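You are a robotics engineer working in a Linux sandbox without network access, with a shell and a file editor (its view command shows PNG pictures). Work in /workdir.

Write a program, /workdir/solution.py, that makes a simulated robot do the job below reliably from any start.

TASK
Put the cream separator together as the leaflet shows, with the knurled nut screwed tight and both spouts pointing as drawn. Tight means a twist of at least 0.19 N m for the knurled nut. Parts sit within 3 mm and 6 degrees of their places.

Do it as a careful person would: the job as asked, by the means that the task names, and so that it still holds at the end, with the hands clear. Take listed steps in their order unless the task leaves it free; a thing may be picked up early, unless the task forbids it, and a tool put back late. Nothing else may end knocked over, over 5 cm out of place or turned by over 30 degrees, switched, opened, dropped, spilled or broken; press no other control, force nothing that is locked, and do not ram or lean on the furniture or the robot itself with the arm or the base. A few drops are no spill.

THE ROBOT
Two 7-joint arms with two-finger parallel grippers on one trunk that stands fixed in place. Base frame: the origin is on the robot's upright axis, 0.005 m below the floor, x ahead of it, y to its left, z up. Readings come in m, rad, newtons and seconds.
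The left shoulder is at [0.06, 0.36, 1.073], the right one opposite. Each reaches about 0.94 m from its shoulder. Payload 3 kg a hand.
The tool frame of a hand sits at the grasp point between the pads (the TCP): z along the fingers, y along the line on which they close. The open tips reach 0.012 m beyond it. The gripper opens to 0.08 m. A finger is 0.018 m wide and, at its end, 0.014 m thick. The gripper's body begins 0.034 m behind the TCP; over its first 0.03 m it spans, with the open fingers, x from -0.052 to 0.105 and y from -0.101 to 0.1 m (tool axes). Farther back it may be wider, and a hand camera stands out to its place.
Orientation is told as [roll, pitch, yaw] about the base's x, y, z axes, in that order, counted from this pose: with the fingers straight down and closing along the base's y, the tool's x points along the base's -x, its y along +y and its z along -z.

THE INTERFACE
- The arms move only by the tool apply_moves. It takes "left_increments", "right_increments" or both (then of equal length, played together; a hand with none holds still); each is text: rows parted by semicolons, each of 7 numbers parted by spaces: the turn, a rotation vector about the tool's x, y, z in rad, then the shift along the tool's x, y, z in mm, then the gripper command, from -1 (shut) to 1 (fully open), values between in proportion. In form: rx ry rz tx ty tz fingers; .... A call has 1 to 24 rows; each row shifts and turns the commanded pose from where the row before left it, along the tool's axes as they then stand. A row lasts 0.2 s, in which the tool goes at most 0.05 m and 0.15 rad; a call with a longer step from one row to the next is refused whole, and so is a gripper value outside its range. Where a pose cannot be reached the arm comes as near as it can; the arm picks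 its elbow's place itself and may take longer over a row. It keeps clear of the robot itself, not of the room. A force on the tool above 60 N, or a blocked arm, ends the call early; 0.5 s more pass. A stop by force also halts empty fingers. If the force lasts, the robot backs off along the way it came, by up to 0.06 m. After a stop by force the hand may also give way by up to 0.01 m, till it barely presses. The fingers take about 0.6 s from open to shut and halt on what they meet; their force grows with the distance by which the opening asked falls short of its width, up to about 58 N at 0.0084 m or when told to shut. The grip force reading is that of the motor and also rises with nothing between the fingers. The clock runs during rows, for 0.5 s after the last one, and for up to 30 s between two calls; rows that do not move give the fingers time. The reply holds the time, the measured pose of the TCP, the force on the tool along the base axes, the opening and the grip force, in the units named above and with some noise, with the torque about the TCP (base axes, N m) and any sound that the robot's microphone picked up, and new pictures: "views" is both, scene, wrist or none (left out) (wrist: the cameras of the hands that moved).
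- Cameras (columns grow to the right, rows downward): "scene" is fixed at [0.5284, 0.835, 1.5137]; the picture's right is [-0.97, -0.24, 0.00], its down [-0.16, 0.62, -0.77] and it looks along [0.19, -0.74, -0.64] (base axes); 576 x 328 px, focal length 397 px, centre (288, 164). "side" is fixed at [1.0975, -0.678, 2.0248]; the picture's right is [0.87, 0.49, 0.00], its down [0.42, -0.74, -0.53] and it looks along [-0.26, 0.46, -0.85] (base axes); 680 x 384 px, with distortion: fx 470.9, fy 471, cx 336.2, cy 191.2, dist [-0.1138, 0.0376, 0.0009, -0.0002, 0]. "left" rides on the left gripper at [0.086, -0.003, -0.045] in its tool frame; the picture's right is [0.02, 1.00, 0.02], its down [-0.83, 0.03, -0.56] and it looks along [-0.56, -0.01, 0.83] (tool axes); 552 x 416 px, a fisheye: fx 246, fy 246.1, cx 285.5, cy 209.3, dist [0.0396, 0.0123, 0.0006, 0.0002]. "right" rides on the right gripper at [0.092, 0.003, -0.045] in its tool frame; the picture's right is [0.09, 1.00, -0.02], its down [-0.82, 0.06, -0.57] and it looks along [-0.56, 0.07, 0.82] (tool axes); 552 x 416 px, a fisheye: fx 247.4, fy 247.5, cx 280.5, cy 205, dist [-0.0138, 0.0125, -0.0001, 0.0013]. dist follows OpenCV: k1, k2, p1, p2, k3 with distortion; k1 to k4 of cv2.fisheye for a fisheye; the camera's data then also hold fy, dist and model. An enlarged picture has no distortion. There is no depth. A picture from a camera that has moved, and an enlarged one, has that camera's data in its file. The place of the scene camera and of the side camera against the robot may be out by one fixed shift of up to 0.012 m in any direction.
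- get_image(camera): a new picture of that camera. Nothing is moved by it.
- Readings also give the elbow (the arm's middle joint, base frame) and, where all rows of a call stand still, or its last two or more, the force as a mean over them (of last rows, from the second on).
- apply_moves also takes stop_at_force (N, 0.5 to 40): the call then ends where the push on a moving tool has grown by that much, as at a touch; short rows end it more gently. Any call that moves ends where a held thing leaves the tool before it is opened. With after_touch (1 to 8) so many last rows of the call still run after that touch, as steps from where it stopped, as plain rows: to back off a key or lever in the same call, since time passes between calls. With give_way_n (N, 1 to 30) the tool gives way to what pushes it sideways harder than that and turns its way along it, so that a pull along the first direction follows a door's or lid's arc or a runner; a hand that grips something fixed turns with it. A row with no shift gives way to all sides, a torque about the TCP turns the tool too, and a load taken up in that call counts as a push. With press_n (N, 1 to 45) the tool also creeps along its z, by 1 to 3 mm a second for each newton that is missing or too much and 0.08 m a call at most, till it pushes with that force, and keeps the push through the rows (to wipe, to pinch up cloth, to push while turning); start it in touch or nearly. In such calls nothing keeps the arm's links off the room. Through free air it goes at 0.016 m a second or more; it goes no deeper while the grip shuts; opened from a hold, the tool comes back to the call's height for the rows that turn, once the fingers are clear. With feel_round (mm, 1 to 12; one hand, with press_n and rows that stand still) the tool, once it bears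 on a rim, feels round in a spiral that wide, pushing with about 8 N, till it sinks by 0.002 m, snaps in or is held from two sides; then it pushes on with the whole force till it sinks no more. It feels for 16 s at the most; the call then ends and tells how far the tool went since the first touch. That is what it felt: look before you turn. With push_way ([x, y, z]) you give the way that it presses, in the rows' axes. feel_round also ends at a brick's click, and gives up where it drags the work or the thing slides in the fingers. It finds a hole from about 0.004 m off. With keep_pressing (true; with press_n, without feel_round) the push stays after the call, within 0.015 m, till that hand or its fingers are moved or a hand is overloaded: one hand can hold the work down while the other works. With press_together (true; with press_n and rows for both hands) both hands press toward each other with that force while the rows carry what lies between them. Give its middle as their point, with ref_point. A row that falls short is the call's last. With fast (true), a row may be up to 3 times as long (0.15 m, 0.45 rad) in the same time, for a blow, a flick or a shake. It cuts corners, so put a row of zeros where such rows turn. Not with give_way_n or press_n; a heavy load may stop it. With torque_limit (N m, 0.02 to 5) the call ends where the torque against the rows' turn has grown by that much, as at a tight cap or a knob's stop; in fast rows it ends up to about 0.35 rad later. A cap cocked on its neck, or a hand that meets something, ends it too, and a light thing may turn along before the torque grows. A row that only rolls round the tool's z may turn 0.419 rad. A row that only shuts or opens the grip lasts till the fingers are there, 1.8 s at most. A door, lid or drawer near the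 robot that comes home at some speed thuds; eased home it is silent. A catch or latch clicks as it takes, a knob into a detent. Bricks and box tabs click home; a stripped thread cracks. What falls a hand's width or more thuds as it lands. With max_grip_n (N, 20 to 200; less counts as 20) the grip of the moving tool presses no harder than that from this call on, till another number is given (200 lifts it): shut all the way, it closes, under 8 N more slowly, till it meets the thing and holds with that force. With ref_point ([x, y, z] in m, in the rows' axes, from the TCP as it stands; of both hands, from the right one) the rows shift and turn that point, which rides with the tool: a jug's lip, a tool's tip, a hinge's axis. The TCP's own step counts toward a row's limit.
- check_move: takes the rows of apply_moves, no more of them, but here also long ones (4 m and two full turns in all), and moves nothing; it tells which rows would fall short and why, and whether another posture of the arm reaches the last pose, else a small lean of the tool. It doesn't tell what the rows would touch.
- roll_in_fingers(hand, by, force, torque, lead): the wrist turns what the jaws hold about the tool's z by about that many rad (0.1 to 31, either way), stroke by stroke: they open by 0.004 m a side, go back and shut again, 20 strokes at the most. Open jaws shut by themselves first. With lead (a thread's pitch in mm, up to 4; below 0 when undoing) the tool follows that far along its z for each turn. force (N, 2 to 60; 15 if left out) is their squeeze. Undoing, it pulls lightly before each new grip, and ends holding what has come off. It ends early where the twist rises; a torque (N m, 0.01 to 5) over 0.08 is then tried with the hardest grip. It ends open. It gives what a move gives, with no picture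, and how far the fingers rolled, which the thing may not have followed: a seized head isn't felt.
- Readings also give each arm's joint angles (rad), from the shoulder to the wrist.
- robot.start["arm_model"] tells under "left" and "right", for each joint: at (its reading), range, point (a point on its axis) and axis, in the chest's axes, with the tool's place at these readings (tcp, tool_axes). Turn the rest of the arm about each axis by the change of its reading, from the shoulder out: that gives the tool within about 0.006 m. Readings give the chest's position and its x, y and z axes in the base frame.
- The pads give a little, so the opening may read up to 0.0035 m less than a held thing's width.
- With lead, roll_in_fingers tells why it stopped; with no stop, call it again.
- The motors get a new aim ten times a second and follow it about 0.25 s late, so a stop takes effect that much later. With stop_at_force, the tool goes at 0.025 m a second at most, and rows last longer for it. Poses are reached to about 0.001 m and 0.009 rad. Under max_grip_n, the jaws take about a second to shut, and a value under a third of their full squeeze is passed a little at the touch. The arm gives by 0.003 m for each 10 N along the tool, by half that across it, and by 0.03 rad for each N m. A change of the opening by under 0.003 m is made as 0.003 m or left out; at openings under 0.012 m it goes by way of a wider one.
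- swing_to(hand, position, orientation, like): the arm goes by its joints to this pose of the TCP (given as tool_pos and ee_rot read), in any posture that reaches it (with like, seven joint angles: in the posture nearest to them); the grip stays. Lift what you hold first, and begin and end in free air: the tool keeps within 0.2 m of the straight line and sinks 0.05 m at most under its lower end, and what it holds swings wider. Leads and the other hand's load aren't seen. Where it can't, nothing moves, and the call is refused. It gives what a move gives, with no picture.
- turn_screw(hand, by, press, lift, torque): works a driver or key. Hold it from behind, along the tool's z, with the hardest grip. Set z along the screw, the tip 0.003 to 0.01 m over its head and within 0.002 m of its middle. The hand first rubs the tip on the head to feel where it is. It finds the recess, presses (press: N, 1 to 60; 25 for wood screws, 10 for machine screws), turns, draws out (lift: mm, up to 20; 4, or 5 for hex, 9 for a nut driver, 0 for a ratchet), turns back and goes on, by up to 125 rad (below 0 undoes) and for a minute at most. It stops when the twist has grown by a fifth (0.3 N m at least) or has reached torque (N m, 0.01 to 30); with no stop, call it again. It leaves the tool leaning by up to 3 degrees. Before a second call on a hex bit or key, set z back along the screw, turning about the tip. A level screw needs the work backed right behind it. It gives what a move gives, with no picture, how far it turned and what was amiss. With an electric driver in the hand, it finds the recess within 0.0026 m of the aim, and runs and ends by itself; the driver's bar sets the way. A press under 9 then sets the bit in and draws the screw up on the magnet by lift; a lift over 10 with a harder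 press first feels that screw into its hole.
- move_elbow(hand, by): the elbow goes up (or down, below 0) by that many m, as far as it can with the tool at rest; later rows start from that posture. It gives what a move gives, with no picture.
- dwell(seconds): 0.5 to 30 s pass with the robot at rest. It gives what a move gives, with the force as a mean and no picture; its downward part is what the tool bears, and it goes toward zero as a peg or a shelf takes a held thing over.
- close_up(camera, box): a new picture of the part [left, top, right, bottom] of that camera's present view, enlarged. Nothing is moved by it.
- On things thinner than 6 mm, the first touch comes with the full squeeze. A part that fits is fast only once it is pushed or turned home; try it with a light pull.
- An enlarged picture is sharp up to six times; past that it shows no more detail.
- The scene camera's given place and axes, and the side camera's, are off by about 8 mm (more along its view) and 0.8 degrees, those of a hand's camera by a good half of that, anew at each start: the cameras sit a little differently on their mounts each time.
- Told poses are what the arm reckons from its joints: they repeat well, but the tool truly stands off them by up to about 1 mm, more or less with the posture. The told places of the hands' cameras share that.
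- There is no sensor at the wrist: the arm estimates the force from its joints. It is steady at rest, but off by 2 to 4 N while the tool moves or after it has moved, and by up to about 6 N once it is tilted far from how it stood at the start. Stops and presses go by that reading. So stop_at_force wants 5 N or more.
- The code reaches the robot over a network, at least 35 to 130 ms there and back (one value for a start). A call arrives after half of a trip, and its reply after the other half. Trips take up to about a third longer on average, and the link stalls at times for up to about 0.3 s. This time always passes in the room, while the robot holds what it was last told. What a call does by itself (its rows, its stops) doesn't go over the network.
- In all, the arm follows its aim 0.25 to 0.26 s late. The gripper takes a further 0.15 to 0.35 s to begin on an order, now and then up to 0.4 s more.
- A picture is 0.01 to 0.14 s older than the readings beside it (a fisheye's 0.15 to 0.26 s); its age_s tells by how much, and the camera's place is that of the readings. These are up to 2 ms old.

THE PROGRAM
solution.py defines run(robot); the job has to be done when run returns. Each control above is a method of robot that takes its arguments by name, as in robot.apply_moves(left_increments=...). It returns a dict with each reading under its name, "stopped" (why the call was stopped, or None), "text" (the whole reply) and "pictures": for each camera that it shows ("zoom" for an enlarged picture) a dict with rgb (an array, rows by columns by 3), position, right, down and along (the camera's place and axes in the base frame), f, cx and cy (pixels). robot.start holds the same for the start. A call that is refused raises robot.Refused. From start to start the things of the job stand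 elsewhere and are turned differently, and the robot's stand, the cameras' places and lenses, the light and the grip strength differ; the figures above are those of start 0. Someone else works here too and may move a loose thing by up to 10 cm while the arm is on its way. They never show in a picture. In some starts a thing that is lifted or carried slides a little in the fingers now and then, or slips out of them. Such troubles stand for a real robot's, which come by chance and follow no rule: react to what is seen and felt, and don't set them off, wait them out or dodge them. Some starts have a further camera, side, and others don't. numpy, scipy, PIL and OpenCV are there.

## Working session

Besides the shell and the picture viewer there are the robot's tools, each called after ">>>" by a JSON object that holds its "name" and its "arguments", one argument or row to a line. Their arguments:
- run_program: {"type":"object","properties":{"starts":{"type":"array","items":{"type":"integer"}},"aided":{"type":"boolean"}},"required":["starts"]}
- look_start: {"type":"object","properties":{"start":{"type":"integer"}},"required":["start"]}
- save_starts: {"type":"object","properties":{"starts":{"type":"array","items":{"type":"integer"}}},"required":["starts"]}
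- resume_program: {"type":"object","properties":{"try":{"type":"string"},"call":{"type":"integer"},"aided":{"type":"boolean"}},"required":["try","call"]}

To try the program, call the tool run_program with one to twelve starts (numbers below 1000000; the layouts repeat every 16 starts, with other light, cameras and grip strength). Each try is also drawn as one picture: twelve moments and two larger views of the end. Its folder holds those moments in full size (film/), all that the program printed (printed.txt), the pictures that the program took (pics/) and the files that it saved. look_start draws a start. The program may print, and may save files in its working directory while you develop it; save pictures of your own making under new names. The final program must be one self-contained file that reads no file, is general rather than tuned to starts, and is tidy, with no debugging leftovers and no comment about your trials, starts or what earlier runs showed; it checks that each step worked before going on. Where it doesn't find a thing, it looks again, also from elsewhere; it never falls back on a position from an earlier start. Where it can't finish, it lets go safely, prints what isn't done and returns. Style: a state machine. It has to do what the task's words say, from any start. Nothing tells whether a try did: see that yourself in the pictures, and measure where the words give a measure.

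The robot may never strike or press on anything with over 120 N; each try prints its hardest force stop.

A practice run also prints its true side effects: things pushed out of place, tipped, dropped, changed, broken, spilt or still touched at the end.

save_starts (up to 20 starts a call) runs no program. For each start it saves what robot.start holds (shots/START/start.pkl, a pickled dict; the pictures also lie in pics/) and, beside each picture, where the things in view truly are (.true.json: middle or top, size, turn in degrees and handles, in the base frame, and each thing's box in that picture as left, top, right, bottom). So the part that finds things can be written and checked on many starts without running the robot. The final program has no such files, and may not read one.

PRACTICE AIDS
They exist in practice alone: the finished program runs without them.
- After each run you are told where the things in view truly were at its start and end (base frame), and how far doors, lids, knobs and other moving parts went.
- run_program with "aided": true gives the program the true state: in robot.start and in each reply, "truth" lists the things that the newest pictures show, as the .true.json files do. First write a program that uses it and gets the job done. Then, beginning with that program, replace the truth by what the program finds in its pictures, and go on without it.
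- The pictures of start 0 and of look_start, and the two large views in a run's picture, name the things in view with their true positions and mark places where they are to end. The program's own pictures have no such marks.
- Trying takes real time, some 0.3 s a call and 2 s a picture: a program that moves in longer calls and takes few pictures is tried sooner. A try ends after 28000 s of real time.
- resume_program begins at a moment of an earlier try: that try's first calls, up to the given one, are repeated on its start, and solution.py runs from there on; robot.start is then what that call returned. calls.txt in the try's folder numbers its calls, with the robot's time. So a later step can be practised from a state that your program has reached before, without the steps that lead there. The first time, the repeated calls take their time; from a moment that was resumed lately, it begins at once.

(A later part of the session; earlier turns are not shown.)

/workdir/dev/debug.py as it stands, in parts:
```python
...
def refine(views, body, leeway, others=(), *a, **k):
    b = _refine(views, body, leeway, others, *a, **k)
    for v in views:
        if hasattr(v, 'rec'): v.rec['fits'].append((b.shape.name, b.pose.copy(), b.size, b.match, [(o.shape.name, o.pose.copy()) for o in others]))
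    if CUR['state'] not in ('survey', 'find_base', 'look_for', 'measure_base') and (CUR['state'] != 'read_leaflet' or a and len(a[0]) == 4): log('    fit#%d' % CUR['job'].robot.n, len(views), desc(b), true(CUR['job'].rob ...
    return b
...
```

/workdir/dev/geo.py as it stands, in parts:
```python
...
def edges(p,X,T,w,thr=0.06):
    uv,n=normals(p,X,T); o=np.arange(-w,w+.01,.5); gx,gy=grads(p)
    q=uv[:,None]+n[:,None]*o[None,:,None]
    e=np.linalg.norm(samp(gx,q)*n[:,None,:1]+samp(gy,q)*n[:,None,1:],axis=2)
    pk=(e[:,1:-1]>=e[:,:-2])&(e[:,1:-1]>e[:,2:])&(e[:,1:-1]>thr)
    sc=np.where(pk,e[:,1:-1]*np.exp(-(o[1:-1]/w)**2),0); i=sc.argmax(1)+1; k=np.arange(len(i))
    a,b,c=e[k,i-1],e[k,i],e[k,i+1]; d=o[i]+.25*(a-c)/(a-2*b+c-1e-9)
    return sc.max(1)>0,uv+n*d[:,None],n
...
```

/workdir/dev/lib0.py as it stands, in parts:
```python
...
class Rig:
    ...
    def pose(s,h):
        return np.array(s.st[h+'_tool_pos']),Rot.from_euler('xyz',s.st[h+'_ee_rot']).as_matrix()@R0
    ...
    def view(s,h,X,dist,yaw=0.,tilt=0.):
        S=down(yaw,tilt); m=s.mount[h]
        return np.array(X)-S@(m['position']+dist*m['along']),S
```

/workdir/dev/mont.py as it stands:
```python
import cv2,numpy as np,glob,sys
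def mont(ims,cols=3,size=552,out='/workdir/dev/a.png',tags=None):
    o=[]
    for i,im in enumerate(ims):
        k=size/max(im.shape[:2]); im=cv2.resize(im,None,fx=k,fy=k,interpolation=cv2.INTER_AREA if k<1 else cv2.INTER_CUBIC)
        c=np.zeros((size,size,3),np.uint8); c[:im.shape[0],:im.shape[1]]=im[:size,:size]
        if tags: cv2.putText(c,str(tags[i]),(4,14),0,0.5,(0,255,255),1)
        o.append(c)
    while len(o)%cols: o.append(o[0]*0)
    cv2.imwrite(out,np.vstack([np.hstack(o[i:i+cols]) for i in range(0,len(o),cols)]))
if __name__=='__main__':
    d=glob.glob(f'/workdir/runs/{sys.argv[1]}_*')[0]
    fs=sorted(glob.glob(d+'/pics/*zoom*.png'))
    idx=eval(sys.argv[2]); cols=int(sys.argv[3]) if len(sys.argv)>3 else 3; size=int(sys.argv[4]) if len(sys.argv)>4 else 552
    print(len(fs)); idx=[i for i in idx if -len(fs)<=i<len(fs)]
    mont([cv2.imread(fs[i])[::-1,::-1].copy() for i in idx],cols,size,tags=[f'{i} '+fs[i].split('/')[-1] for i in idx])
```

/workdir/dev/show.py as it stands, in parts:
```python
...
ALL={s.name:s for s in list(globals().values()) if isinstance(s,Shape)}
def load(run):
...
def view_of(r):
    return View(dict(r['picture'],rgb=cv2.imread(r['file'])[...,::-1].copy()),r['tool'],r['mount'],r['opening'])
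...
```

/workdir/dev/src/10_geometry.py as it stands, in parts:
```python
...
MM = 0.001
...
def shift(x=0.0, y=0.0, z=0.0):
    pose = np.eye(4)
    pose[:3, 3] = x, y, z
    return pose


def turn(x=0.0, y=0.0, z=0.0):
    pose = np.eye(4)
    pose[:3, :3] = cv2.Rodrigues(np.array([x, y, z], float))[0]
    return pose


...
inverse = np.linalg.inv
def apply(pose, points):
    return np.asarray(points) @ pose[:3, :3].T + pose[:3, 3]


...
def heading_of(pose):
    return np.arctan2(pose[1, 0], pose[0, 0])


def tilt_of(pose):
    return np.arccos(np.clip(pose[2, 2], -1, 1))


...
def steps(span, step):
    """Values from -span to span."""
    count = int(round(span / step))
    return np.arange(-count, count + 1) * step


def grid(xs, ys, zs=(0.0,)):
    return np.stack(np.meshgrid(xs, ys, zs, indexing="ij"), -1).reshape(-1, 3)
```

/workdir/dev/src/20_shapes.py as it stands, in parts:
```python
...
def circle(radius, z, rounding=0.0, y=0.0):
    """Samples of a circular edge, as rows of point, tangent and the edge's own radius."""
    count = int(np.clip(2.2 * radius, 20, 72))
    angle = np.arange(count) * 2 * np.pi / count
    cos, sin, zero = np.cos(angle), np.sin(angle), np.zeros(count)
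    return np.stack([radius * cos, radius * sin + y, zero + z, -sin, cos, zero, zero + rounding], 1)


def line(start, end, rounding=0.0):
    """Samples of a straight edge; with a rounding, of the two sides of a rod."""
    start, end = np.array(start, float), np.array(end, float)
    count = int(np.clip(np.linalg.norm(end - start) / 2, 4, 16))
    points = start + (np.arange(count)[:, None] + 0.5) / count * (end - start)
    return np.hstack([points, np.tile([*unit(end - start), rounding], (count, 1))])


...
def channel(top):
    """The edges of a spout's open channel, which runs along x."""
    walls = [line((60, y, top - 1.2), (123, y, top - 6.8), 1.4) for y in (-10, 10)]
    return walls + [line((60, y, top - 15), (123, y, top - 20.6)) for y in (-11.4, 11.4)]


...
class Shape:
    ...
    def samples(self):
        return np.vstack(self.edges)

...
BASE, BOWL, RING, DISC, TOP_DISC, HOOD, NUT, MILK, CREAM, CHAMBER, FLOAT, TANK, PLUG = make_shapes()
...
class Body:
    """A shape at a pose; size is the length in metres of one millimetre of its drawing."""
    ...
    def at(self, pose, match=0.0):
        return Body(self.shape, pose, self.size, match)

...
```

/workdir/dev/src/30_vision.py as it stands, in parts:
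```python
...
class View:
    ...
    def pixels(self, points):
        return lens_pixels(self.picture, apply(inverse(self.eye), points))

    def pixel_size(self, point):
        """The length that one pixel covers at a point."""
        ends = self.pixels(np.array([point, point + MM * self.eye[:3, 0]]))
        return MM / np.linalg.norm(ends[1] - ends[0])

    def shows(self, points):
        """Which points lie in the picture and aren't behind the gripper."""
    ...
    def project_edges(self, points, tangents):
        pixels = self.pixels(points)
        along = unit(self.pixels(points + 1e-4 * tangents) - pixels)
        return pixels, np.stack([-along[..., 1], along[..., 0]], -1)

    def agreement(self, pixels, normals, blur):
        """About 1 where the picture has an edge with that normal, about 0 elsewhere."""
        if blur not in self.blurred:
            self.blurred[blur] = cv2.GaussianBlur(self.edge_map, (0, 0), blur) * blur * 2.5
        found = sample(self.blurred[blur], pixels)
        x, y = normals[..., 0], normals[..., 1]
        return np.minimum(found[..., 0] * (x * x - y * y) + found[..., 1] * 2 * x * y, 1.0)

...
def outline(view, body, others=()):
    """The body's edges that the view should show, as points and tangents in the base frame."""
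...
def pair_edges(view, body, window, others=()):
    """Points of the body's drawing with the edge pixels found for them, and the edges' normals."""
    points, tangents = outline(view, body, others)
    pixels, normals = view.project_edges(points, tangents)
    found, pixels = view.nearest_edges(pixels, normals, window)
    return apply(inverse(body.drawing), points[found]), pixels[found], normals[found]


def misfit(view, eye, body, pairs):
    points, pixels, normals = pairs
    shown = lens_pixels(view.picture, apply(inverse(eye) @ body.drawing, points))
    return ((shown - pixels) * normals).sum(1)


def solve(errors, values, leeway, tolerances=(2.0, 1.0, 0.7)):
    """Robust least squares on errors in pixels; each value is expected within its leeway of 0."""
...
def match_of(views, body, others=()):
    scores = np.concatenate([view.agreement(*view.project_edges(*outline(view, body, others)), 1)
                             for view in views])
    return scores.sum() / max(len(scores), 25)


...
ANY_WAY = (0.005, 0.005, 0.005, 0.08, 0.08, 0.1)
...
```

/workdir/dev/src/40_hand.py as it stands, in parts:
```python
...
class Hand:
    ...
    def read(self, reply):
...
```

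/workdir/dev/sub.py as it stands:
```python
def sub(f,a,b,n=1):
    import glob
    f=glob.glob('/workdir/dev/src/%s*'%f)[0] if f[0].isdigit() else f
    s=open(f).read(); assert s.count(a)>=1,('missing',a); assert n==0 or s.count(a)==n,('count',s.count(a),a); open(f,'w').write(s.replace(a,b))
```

View /workdir/dev/b.png

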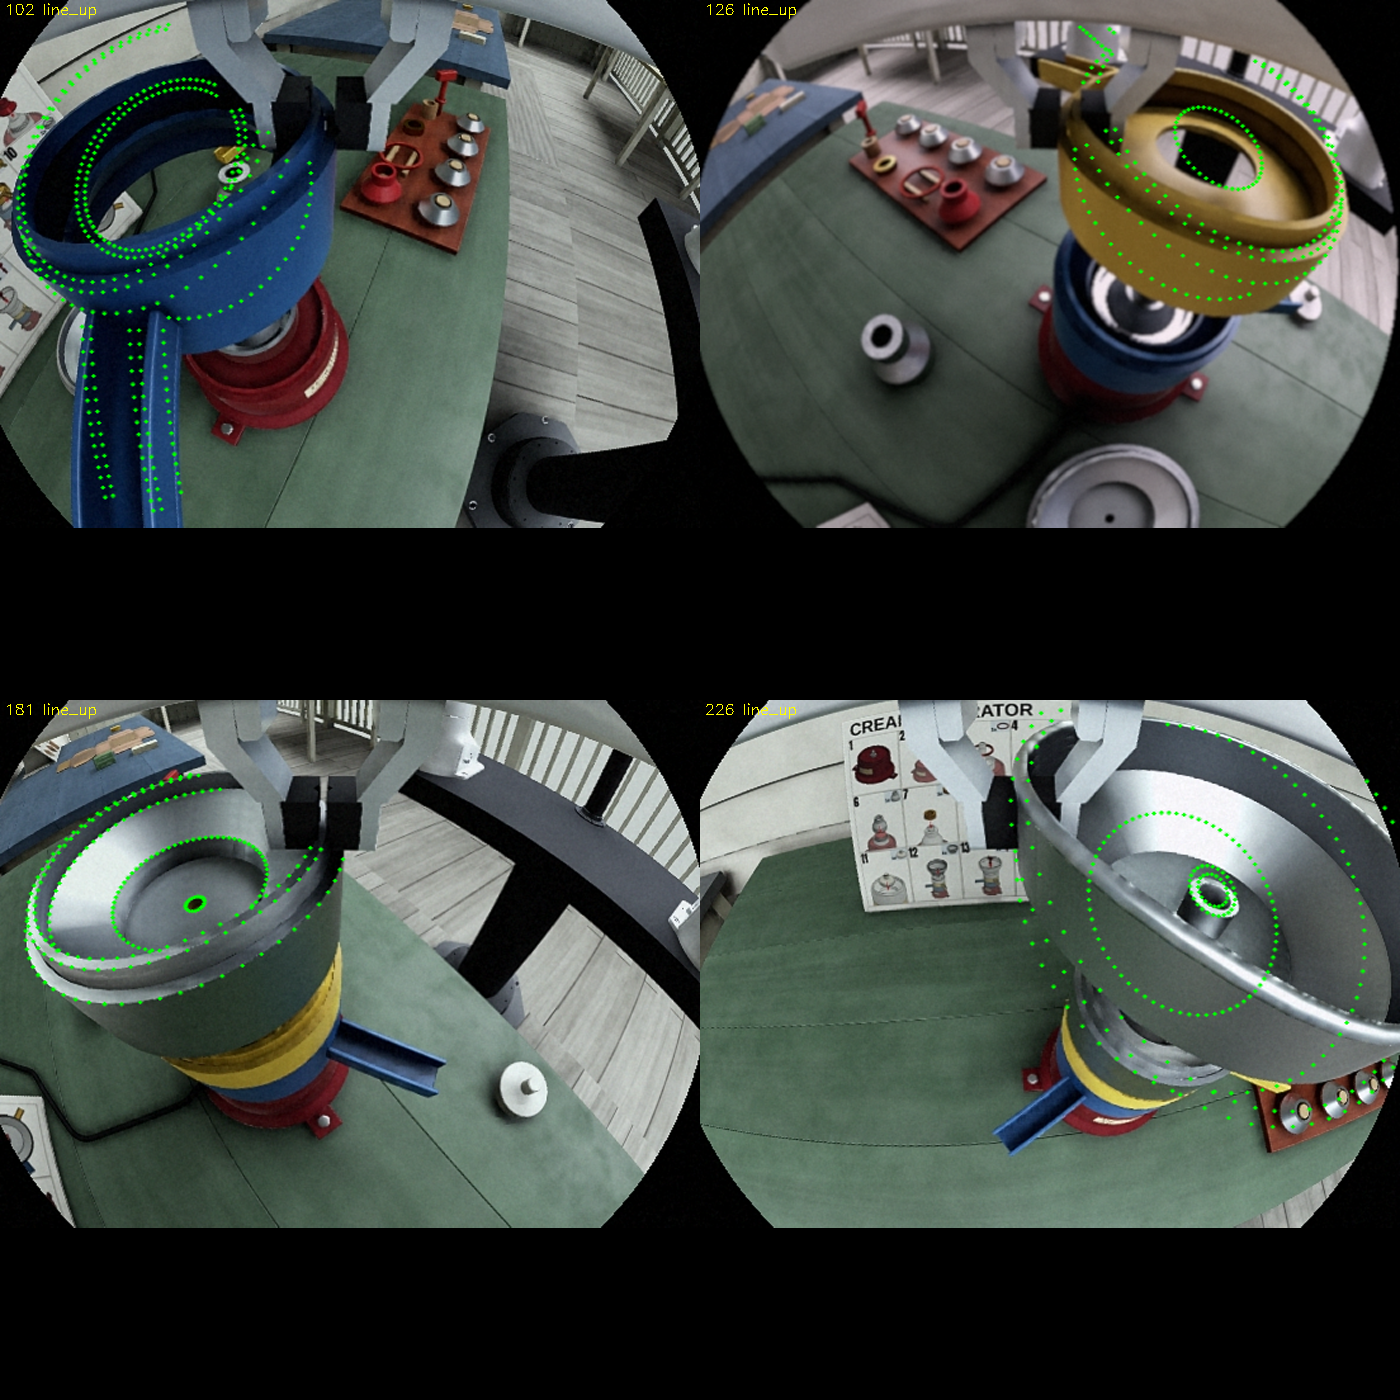

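View /workdir/dev/a.png

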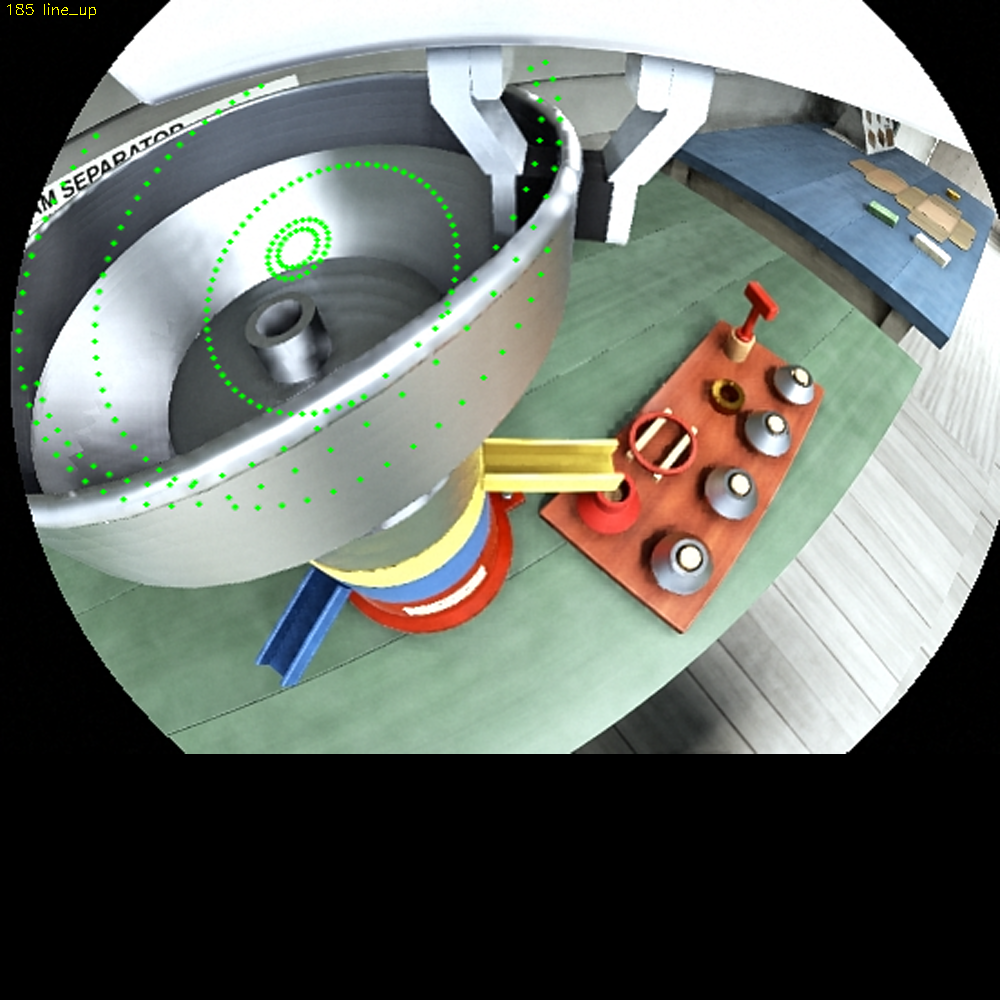

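```bash
cd /workdir/dev && cat > ih.py <<'E'
"""in-hand fit experiments"""
import sys,time
from show import *
np.set_printoptions(suppress=True, precision=1, linewidth=200)
def rate_moves(view, points, tangents, frame, moves, blur):
    local=apply(inverse(frame),points); lt=tangents@frame[:3,:3]
    out=[]
    for batch in np.array_split(moves,len(moves)//500+1):
        R=Rotation.from_rotvec(batch[:,3:]).as_matrix().transpose(0,2,1)
        P=apply(frame,local@R+batch[:,None,:3]); T=lt@R@frame[:3,:3].T
        out.append(view.agreement(*view.project_edges(P,T),blur).sum(1)/max(len(points),20))
    return np.concatenate(out)
def refine2(views, body, leeway, frame, others=(), windows=(4,2.5,2)):
    def posed(v): return body.at(frame@shift(*v[:3])@turn(*v[3:])@inverse(frame)@body.pose)
    def errors(v): return np.concatenate([misfit(view, view.eye, posed(v), pairs) for view, pairs in zip(views, paired)])
    change=np.zeros(6)
    for w in windows:
        paired=[pair_edges(view,posed(change),w,others) for view in views]
        change=solve(errors,change,leeway)
    return body.at(posed(change).pose,match_of(views,posed(change),others))
def inhand(view, body, K=6):
    frame=view.tool
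    moves=np.array(list(product([0],[0],[0],steps(0.1,0.015),steps(0.15,0.02),steps(0.2,0.015))))
    pts,tg=outline(view,body)
    r=rate_moves(view,pts[::2],tg[::2],frame,moves,2)
    fits=[]
    for k in range(K):
        v=moves[r.argmax()]; r[np.linalg.norm(moves-v,axis=1)<0.03]=-1
        g=body.at(frame@shift(*v[:3])@turn(*v[3:])@inverse(frame)@body.pose)
        fits.append(refine2([view],g,(0.001,0.0005,0.001,.03,.03,.03),frame))
    return sorted(fits,key=lambda b:-b.match)
def true(r,b):
    c=[t for t in r['truth'] if t['name']==b.shape.name]
    if not c: return None
    t=min(c,key=lambda t:np.linalg.norm(np.array(t['centre'])-b.middle))
    mid=apply(b.drawing,(33.8*('spout' in t['name']),0,b.shape.height/2))
    return (np.array(t['centre'])-mid)*1e3,t['yaw'],t['tilt']
if __name__=='__main__':
    ims=[];tags=[]
    for run in sys.argv[1:]:
        for r in load(run):
            if r['state']=='line_up' and r['picture'].get('model')=='fisheye' and 'file' in r:
                v=view_of(r); b=Body(ALL[r['part'][0]],v.tool@r['held'],r['size'])
                t0=time.time(); F=inhand(v,b); f=F[0]
                print(run,r['n'],b.shape.name,'m',[round(x.match,2) for x in F[:4]],'old %.2f'%max(x[3] for x in r['fits']),'h%.1f t%.1f'%(np.degrees(heading_of(f.pose)),np.degrees(tilt_of(f.pose))),*true(r,f),'%.1fs'%(time.time()-t0))
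                im=cv2.resize(v.picture['rgb'][...,::-1],None,fx=2,fy=2,interpolation=cv2.INTER_CUBIC)
                for p in v.pixels(outline(v,f)[0]): cv2.circle(im,tuple(int((x*2+.5)*16) for x in p),16,(0,255,0),-1,cv2.LINE_AA,4)
                cv2.imwrite('/tmp/ih_%s_%d.png'%(run,r['n']),im[::-1,::-1])
E
python3 ih.py 021_start0 021_start1 021_start5 021_start7
```

```text
021_start0 102 milk spout m [np.float64(0.58), np.float64(0.57), np.float64(0.49), np.float64(0.43)] old 0.49 h119.7 t1.5 [2.  2.2 0.8] 116.0 2 0.4s
021_start0 126 cream spout m [np.float64(0.58), np.float64(0.56), np.float64(0.52), np.float64(0.51)] old 0.47 h-120.8 t2.4 [ 0.6 -0.5  2.2] -120.0 3 0.3s
021_start0 157 cream spout m [np.float64(0.53), np.float64(0.47), np.float64(0.47), np.float64(0.47)] old 0.51 h-121.2 t2.7 [-1.2  1.3 -0.1] -123.0 3 0.3s
021_start0 181 float chamber m [np.float64(0.75), np.float64(0.55), np.float64(0.54), np.float64(0.51)] old 0.75 h0.2 t0.5 [ 0.5 -0.6  0.5] -142.0 1 0.2s
021_start0 226 milk tank m [np.float64(0.66), np.float64(0.66), np.float64(0.64), np.float64(0.61)] old 0.54 h-24.8 t0.3 [-1.4  0.2 -0.8] -110.0 1 0.2s
021_start0 259 milk tank m [np.float64(0.55), np.float64(0.54), np.float64(0.53), np.float64(0.49)] old 0.69 h-31.7 t0.4 [-0.5 -1.8 -2.1] -111.0 0 0.2s
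021_start1 99 milk spout m [np.float64(0.65), np.float64(0.61), np.float64(0.61), np.float64(0.61)] old 0.65 h118.6 t0.9 [0.2 0.6 0.3] 119.0 1 0.4s
021_start1 120 cream spout m [np.float64(0.59), np.float64(0.59), np.float64(0.57), np.float64(0.47)] old 0.52 h-124.4 t2.6 [-0.2 -0.5 -0.2] -124.0 3 0.3s
021_start1 143 float chamber m [np.float64(0.67), np.float64(0.67), np.float64(0.67), np.float64(0.64)] old 0.69 h-5.0 t0.5 [-0.   1.  -0.4] -122.0 0 0.2s
021_start1 185 milk tank m [np.float64(0.68), np.float64(0.66), np.float64(0.56), np.float64(0.5)] old 0.46 h-12.5 t0.3 [-0.5  0.6 -1.7] -141.0 1 0.2s
021_start1 216 milk tank m [np.float64(0.5), np.float64(0.46), np.float64(0.45), np.float64(0.42)] old 0.47 h-14.8 t1.6 [-2.6 -1.5 -0.7] -141.0 1 0.2s
021_start1 247 milk tank m [np.float64(0.51), np.float64(0.45), np.float64(0.4), np.float64(0.4)] old 0.45 h-15.1 t2.0 [-2.4 -0.9 -1.5] -141.0 1 0.2s
021_start5 94 milk spout m [np.float64(0.62), np.float64(0.6), np.float64(0.52), np.float64(0.48)] old 0.50 h107.2 t2.5 [ 0.6  1.9 -0.8] 106.0 2 0.4s
021_start5 125 milk spout m [np.float64(0.55), np.float64(0.48), np.float64(0.46), np.float64(0.45)] old 0.38 h105.5 t4.1 [ 0.2  2.5 -0.5] 104.0 4 0.4s
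021_start7 145 milk spout m [np.float64(0.62), np.float64(0.62), np.float64(0.61), np.float64(0.5)] old 0.64 h108.3 t1.0 [-1.7 -1.5  1.9] 113.0 1 0.4s
021_start7 166 cream spout m [np.float64(0.6), np.float64(0.44), np.float64(0.39), np.float64(0.37)] old 0.60 h136.8 t2.3 [-0.1  0.6  0.1] 137.0 2 0.4s
021_start7 193 cream spout m [np.float64(0.58), np.float64(0.58), np.float64(0.56), np.float64(0.55)] old 0.50 h-134.1 t1.6 [ 1.  -2.4  3.2] -133.0 2 0.4s
```

```bash
cd /workdir/dev && python3 -c "
import cv2,numpy as np
a=[cv2.imread('/tmp/ih_%s.png'%n) for n in ('021_start0_102','021_start1_120','021_start7_145','021_start1_185')]
print([x.shape for x in a])
a=[cv2.resize(x,(900,678),interpolation=cv2.INTER_AREA) for x in a]
cv2.imwrite('a.png',np.vstack([np.hstack(a[:2]),np.hstack(a[2:])]))"
```

```text
[(832, 1104, 3), (832, 1104, 3), (832, 1104, 3), (832, 1104, 3)]
```

View /workdir/dev/a.png

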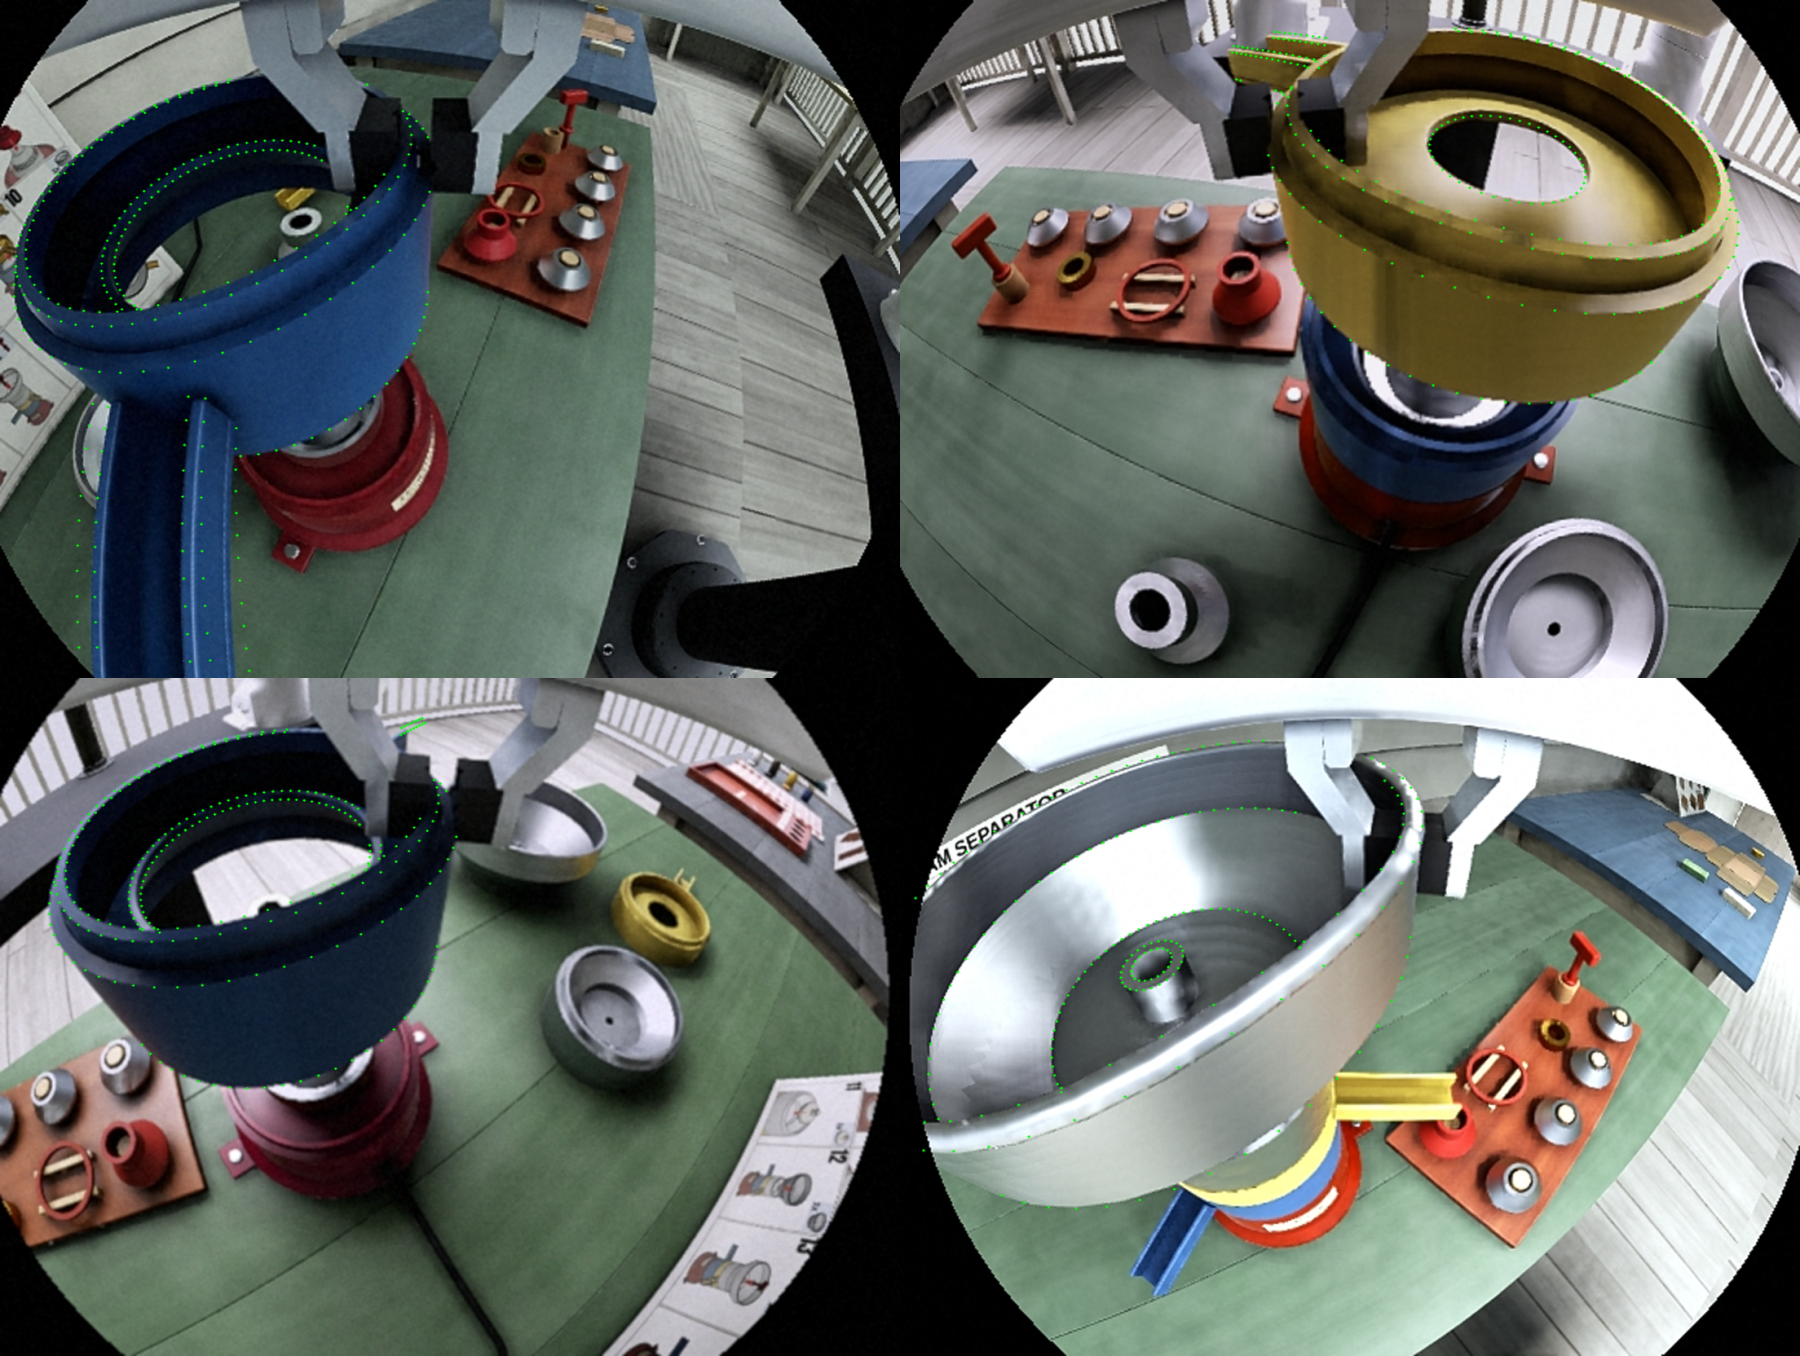

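```bash
cd /workdir/dev && cat > cal2.py <<'E'
from ih import *
import copy
D={MILK:[],CREAM:[]}
for run in ('021_start0','021_start1','021_start5','021_start7'):
    for r in load(run):
        if 'file' not in r or not r['fits'] or r['state'] not in('line_up','check','approach'): continue
        f=max(r['fits'],key=lambda f:f[3]); sh=ALL[f[0]]
        if sh not in D or f[3]<0.45: continue
        v=view_of(r); b=Body(sh,f[1],f[2])
        if r['state']=='line_up': b=inhand(v,Body(sh,v.tool@r['held'],r['size']))[0]
        t=true(r,b)
        if t is None: continue
        b=b.at(b.pose@turn(z=np.radians(t[1])-heading_of(b.pose)))
        D[sh].append((v,b,r['state']))
def variant(sh,edges):
    s=Shape(sh.name,sh.colour,sh.profile,edges,sh.face,period=sh.period); return s
for sh in D:
    print(sh.name,len(D[sh]))
    res=[]
    for z0 in np.arange(8,40,1.):
        for drop in (3,4.3,5.6,7,8.5):
            for y in (8.6,10,11.4):
                s=variant(sh,[line((60,k*y,z0),(123,k*y,z0-drop)) for k in(-1,1)])
                sc=[]
                for v,b,st in D[sh]:
                    P=apply(b.drawing,s.samples[:,:3]); T=s.samples[:,3:6]@b.pose[:3,:3].T; ok=v.shows(P)
                    sc+=list(v.agreement(*v.project_edges(P[ok],T[ok]),2))
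                res.append((round(np.mean(sc),3),z0,drop,y))
    print(np.array(sorted(res)[::-1][:14]).round(2).tolist())
E
python3 cal2.py
```

```text
milk spout 16
[[0.86, 36.0, 7.0, 10.0], [0.86, 35.0, 5.6, 10.0], [0.85, 35.0, 7.0, 10.0], [0.85, 34.0, 4.3, 10.0], [0.85, 37.0, 8.5, 10.0], [0.85, 36.0, 8.5, 10.0], [0.84, 35.0, 4.3, 10.0], [0.84, 34.0, 3.0, 10.0], [0.84, 34.0, 5.6, 10.0], [0.84, 36.0, 5.6, 10.0], [0.84, 37.0, 7.0, 8.6], [0.83, 36.0, 5.6, 8.6], [0.83, 38.0, 8.5, 8.6], [0.83, 37.0, 7.0, 10.0]]
cream spout 23
[[0.89, 29.0, 8.5, 8.6], [0.88, 28.0, 7.0, 8.6], [0.88, 28.0, 8.5, 8.6], [0.87, 29.0, 8.5, 10.0], [0.86, 28.0, 7.0, 10.0], [0.86, 27.0, 5.6, 8.6], [0.86, 30.0, 8.5, 10.0], [0.86, 30.0, 8.5, 8.6], [0.86, 27.0, 7.0, 8.6], [0.86, 29.0, 7.0, 10.0], [0.86, 29.0, 7.0, 8.6], [0.85, 28.0, 8.5, 10.0], [0.85, 28.0, 5.6, 8.6], [0.85, 27.0, 5.6, 10.0]]
```

```bash
cd /workdir/dev && python3 - <<'E'
s=open('cal2.py').read().split('for sh in D:\n    print')[0]
exec(s)
def chan(top,drop,depth,y,rd): return [line((60,k*y,top),(123,k*y,top-drop),rd) for k in(-1,1)]+[line((60,k*(y+rd),top-depth),(123,k*(y+rd),top-depth-drop)) for k in(-1,1)]
for sh,p in ((MILK,[35,6.5,14,10,1.4]),(CREAM,[27.5,6.5,14,10,1.4])):
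    core=sh.edges[:-4]; data=[d for d in D[sh] if d[2]=='line_up']+[d for d in D[sh] if d[2]!='line_up'][:6]
    def score(p,show=False):
        s=variant(sh,core+chan(*p)); s.boxes=[((57,-11.4,p[0]-18),(125,11.4,p[0]-10))]; c=variant(sh,chan(*p)); c.boxes=s.boxes; o=[]
        for v,b,st in data:
            f=refine([v],Body(s,b.pose,b.size),ANY_WAY,(),(3,2)); o.append(match_of([v],Body(c,f.pose,f.size))+f.match)
        if show: print(np.round(o,2).tolist())
        return np.mean(o)
    best=score(p,1)
    for it in range(3):
        for i,st in enumerate((1,1,2,.4,.3)):
            for d in (-1,1,-2,2):
                q=list(p); q[i]+=d*st/(1+it); sc=score(q)
                if sc>best: best,p=sc,q
        print(sh.name,np.round(p,2).tolist(),best)
    score(p,1)
E
```

```text
[1.28, 1.39, 0.92, 0.69, 1.31, 1.22, 1.19, 1.24, 1.57, 1.5]
milk spout [35.0, 5.5, 14.0, 9.6, 1.1] 1.3420696770659641
milk spout [35.0, 7.0, 11.0, 9.6, 1.1] 1.3792723496797323
milk spout [35.0, 7.33, 11.0, 9.6, 1.1] 1.3822532443141724
[1.55, 1.5, 1.04, 0.64, 1.68, 1.68, 1.55, 1.1, 1.58, 1.5]
[1.25, 1.11, 1.08, 1.24, 0.95, 1.52, 1.43, 1.43, 1.64, 1.54, 1.33]
cream spout [27.5, 6.5, 14.0, 9.6, 1.1] 1.39980401726445
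cream spout [28.0, 6.5, 15.0, 9.4, 1.1] 1.4302723917748106
cream spout [28.0, 6.5, 15.0, 9.53, 1.1] 1.435199607860554
[1.29, 1.11, 1.23, 1.52, 1.09, 1.47, 1.43, 1.74, 1.72, 1.56, 1.64]
```

```bash
cd /workdir/dev && python3 - <<'E'
from sub import sub
sub('20','''    walls = [line((60, y, top - 1.2), (123, y, top - 6.8), 1.4) for y in (-10, 10)]
    return walls + [line((60, y, top - 15), (123, y, top - 20.6)) for y in (-11.4, 11.4)]''','''    walls = [line((60, y, top), (123, y, top - 6.8), 1.1) for y in (-9.6, 9.6)]
    return walls + [line((60, y, top - 13), (123, y, top - 19.8)) for y in (-10.7, 10.7)]''')
sub('20','channel(45)','channel(35)')
sub('20','channel(29)','channel(28)')
sub('20','((57, -11.4, 26), (125, 11.4, 34))','((57, -11, 16), (125, 11, 26))')
sub('20','((57, -11.4, 10), (125, 11.4, 18))','((57, -11, 9), (125, 11, 19))')
sub('40','top = high[2] if shape is PLUG else shape.height - 7','top = high[2] if shape is PLUG else high[2] + 10')
E
python3 - <<'E'
s=open('/workdir/dev/cal2.py').read().split('for sh in D:\n    print')[0]
exec(s)
ims=[]
for sh in D:
    L=[]
    for v,b,st in D[sh]:
        f=refine([v],b,ANY_WAY,(),(3,2))
        P=apply(f.drawing,grid((60,125),(-11,11),(10,35)))
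        if not v.shows(P).all(): continue
        px=v.pixels(P); side=np.linalg.norm(px[4]-px[5]); L.append((side,v,f,px))
    for side,v,f,px in sorted(L,key=lambda x:-x[0])[:3]:
        c=px.mean(0); h=np.ptp(px,axis=0).max()/2+10; k=250/h
        M=np.array([[k,0,250-k*c[0]],[0,k,250-k*c[1]]]); im=cv2.warpAffine(v.picture['rgb'][...,::-1].copy(),M,(500,500),flags=cv2.INTER_CUBIC)
        for p in v.pixels(outline(v,f)[0]): cv2.circle(im,tuple(int(x*16) for x in M@[*p,1]),20,(0,0,255),-1,cv2.LINE_AA,4)
        ims.append(im[::-1,::-1].copy())
cv2.imwrite('a.png',np.vstack([np.hstack(ims[:3]),np.hstack(ims[3:6])]))
E
```

```text
(no output)
```

View /workdir/dev/a.png

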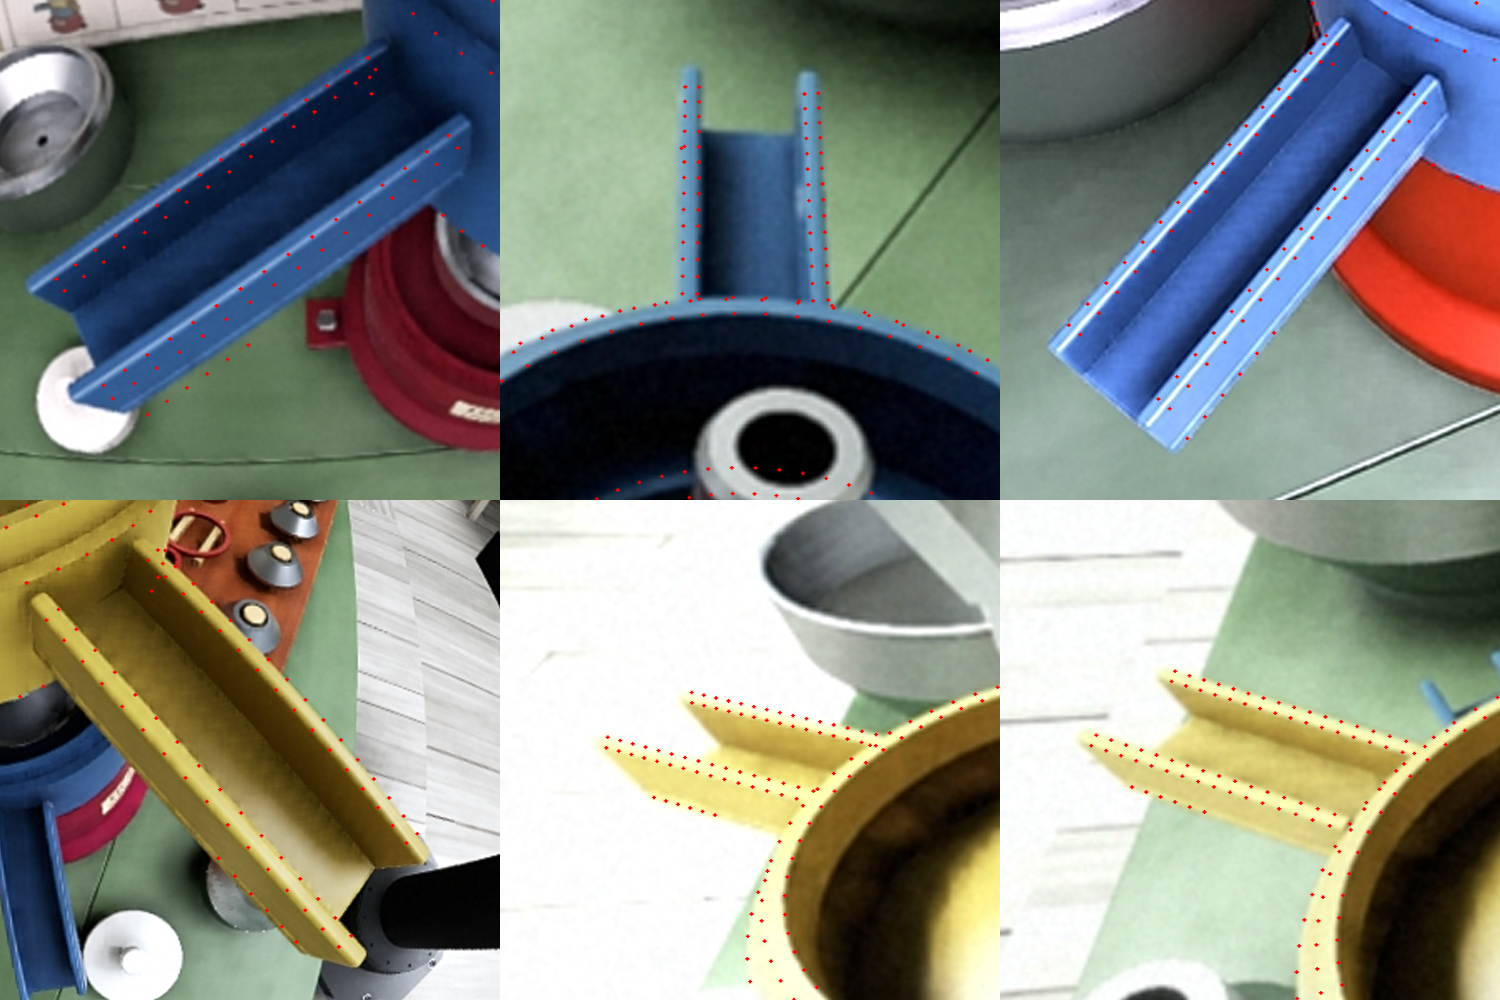

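```bash
cd /workdir/dev && python3 - <<'E'
from sub import sub
sub('20','1.1) for y in (-9.6, 9.6)]','1.2) for y in (-9.7, 9.7)]')
sub('20','for y in (-10.7, 10.7)]','for y in (-10.9, 10.9)]')
E
cat > ih2.py <<'E'
from ih import *
def hunt(view, body, frame, leeway, seed=0):
    rng=np.random.default_rng(seed); leeway=np.array(leeway)
    def moved(v): return body.at(frame@shift(*v[:3])@turn(*v[3:])@inverse(frame)@body.pose)
    pts,tg=outline(view,body); px=view.pixel_size(body.middle)
    moves=np.zeros((1,6))
    for spread,blur,keep in ((1,1.2,40),(0.3,0.8,20),(0.12,0.5,10),(0.05,0.3,5)):
        tries=moves[:,None]+rng.laplace(size=(len(moves),4000//len(moves),6))*leeway*spread
        flat=tries.reshape(-1,6)
        r=rate_moves(view,pts[::2],tg[::2],frame,flat,max(1,round(blur*MM/px)))-0.005*abs(flat/leeway).sum(1)
        if len(moves)>1:
            r=r.reshape(len(moves),-1); i=r.argmax(1); flat=tries[np.arange(len(moves)),i]; r=r.max(1)
        moves=flat[np.argsort(-r)[:keep]]
    return sorted([refine2([view],moved(v),leeway,frame,(),(3,2)) for v in moves],key=lambda b:-b.match)
WALL=(0.0015,0.0005,0.0015,0.025,0.04,0.06); MID=(0.001,0.0003,0.002,0.01,0.06,0.01)
if __name__=='__main__':
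  for run in sys.argv[1:]:
    for r in load(run):
        if r['state']=='line_up' and 'file' in r and r['fits'] and r['fits'][0][0]==r['part'][0]:
            v=view_of(r); b=Body(ALL[r['part'][0]],v.tool@r['held'],r['size'])
            o=[]
            for seed in (0,1):
                t0=time.time(); f=hunt(v,b,v.tool,WALL if b.shape.grip_radius else MID,seed)[0]; t=true(r,f) or (0,0,0)
                o+=['| m%.2f h%.1f t%.1f'%(f.match,np.degrees(heading_of(f.pose)),np.degrees(tilt_of(f.pose))),t[0]]
            print(run[-2:],r['n'],b.shape.name,'old %.2f'%max(x[3] for x in r['fits']),*o,t[1:],'%.1fs'%(time.time()-t0))
E
python3 ih2.py 021_start0 021_start1 021_start5 021_start7 016_
```

```text
t0 71 bowl bottom old 0.62 | m0.62 h-2.1 t1.5 [0.1 0.1 2. ] | m0.63 h-3.1 t1.5 [0.1 0.1 2. ] (-92.0, 0) 0.2s
t0 102 milk spout old 0.49 | m0.67 h115.9 t1.6 [0.  1.2 0.8] | m0.67 h115.9 t1.6 [0.  1.2 0.8] (116.0, 2) 0.4s
t0 126 cream spout old 0.47 | m0.62 h-119.6 t3.0 [0.5 0.  1.3] | m0.62 h-119.2 t3.1 [0.3 0.1 1.1] (-120.0, 3) 0.3s
t0 157 cream spout old 0.51 | m0.57 h-122.1 t3.4 [0.1 0.3 0.5] | m0.57 h-121.8 t3.4 [-0.3  0.6  0.3] (-123.0, 3) 0.3s
t0 181 float chamber old 0.75 | m0.76 h-0.5 t0.6 [ 0.5 -0.7  0.5] | m0.76 h-0.2 t0.6 [ 0.5 -0.7  0.5] (-142.0, 1) 0.2s
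t0 203 float old 0.60 | m0.61 h-1.9 t1.5 [-0.6  0.3  0.8] | m0.61 h-1.7 t1.6 [-0.7  0.3  0.8] (-111.0, 0) 0.1s
t0 226 milk tank old 0.54 | m0.71 h-25.2 t0.7 [-1.   0.  -0.8] | m0.71 h-25.4 t0.7 [-0.9  0.  -0.7] (-110.0, 1) 0.2s
t0 259 milk tank old 0.69 | m0.69 h-31.2 t0.3 [-1.5 -0.4 -1. ] | m0.69 h-31.4 t0.3 [-1.5 -0.4 -1. ] (-111.0, 0) 0.2s
t1 68 bowl bottom old 0.65 | m0.65 h-2.5 t0.7 [-0.3  0.4 -0.2] | m0.65 h-2.5 t0.7 [-0.3  0.4 -0.2] (-124.0, 0) 0.2s
t1 99 milk spout old 0.65 | m0.72 h118.7 t0.9 [0.2 0.5 0.3] | m0.72 h118.7 t0.9 [0.2 0.5 0.3] (119.0, 1) 0.4s
t1 120 cream spout old 0.52 | m0.61 h-125.2 t2.7 [ 0.2 -0.8 -0.1] | m0.61 h-125.4 t2.8 [ 0.3 -0.9 -0. ] (-124.0, 3) 0.3s
t1 143 float chamber old 0.69 | m0.69 h-1.6 t0.4 [-0.   0.8 -0.5] | m0.69 h-1.8 t0.4 [-0.   0.7 -0.5] (-122.0, 0) 0.2s
t1 163 float old 0.33 | m0.36 h-2.0 t0.2 [-0.2  1.3 -0.4] | m0.36 h-1.9 t0.3 [-0.2  1.2 -0.4] (-52.0, 0) 0.1s
t1 185 milk tank old 0.46 | m0.68 h-12.8 t0.3 [-0.3  0.6 -1.8] | m0.68 h-13.0 t0.3 [-0.3  0.7 -1.8] (-141.0, 1) 0.2s
t1 216 milk tank old 0.47 | m0.61 h-14.4 t1.2 [-1.5  0.3 -1.3] | m0.61 h-15.0 t1.2 [-1.6  0.4 -1.2] (-141.0, 1) 0.2s
t1 247 milk tank old 0.45 | m0.67 h-15.0 t1.8 [-1.4  0.5 -2. ] | m0.66 h-15.2 t1.9 [-1.5  0.4 -1.9] (-141.0, 1) 0.2s
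t5 70 bowl bottom old 0.67 | m0.66 h15.1 t1.7 [ 0.2  1.1 -0.4] | m0.66 h15.2 t1.7 [ 0.2  1.1 -0.3] (-124.0, 1) 0.2s
t5 94 milk spout old 0.50 | m0.73 h104.9 t2.3 [-0.5  1.2 -1.1] | m0.73 h104.9 t2.3 [-0.4  1.1 -1.1] (106.0, 2) 0.4s
t5 125 milk spout old 0.38 | m0.72 h103.0 t4.4 [-1.   1.2 -0.8] | m0.72 h103.1 t4.4 [-1.   1.  -0.9] (104.0, 4) 0.4s
t7 71 bowl bottom old 0.62 | m0.63 h15.1 t0.8 [0.5 0.  1.4] | m0.62 h16.2 t0.8 [0.5 0.1 1.4] (-74.0, 0) 0.1s
t7 101 bowl bottom old 0.40 | m0.66 h15.0 t1.5 [-0.1 -0.1  1. ] | m0.66 h16.1 t1.5 [-0.  -0.1  1. ] (-135.0, 1) 0.2s
t7 145 milk spout old 0.64 | m0.63 h107.2 t1.2 [-2.3 -1.7  2.1] | m0.63 h107.3 t1.2 [-2.2 -1.7  2.1] (113.0, 1) 0.3s
t7 166 cream spout old 0.60 | m0.65 h136.7 t2.4 [-0.1  0.6  0.2] | m0.65 h136.7 t2.4 [-0.1  0.5  0.2] (137.0, 2) 0.3s
t7 193 cream spout old 0.50 | m0.60 h-134.4 t1.7 [ 1.1 -2.5  3.1] | m0.60 h-134.5 t1.7 [ 1.2 -2.5  3.1] (-133.0, 2) 0.3s
6_ 151 cone disc old 0.73 | m0.73 h13.3 t1.1 [-0.5 -0.5  0.4] | m0.73 h13.7 t1.0 [-0.5 -0.5  0.4] (-146.0, 1) 0.1s
6_ 183 cone disc old 0.74 | m0.74 h13.8 t0.3 [ 0.1 -0.5  1.1] | m0.74 h13.1 t0.3 [ 0.1 -0.5  1.1] (-3.0, 0) 0.1s
6_ 215 cone disc old 0.73 | m0.73 h28.1 t0.6 [ 0.7 -0.2  0.9] | m0.73 h28.1 t0.6 [ 0.7 -0.3  0.9] (-112.0, 0) 0.1s
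6_ 247 cone disc old 0.68 | m0.68 h28.0 t0.5 [ 0.2 -0.4  1.2] | m0.68 h28.1 t0.5 [ 0.2 -0.4  1.2] (-17.0, 0) 0.1s
6_ 280 top disc old 0.75 | m0.76 h13.4 t0.4 [0.2 0.1 1.4] | m0.76 h13.6 t0.4 [0.2 0.1 1.4] (-85.0, 0) 0.1s
6_ 318 bowl hood old 0.82 | m0.82 h12.8 t0.1 [ 0.1 -0.2  0.8] | m0.82 h12.9 t0.1 [ 0.1 -0.2  0.8] (-78.0, 0) 0.1s
6_ 353 knurled nut old 0.64 | m0.63 h28.2 t0.3 [-0.1  0.1  0.7] | m0.64 h28.2 t0.4 [-0.2  0.2  0.7] (131.0, 0) 0.1s
```

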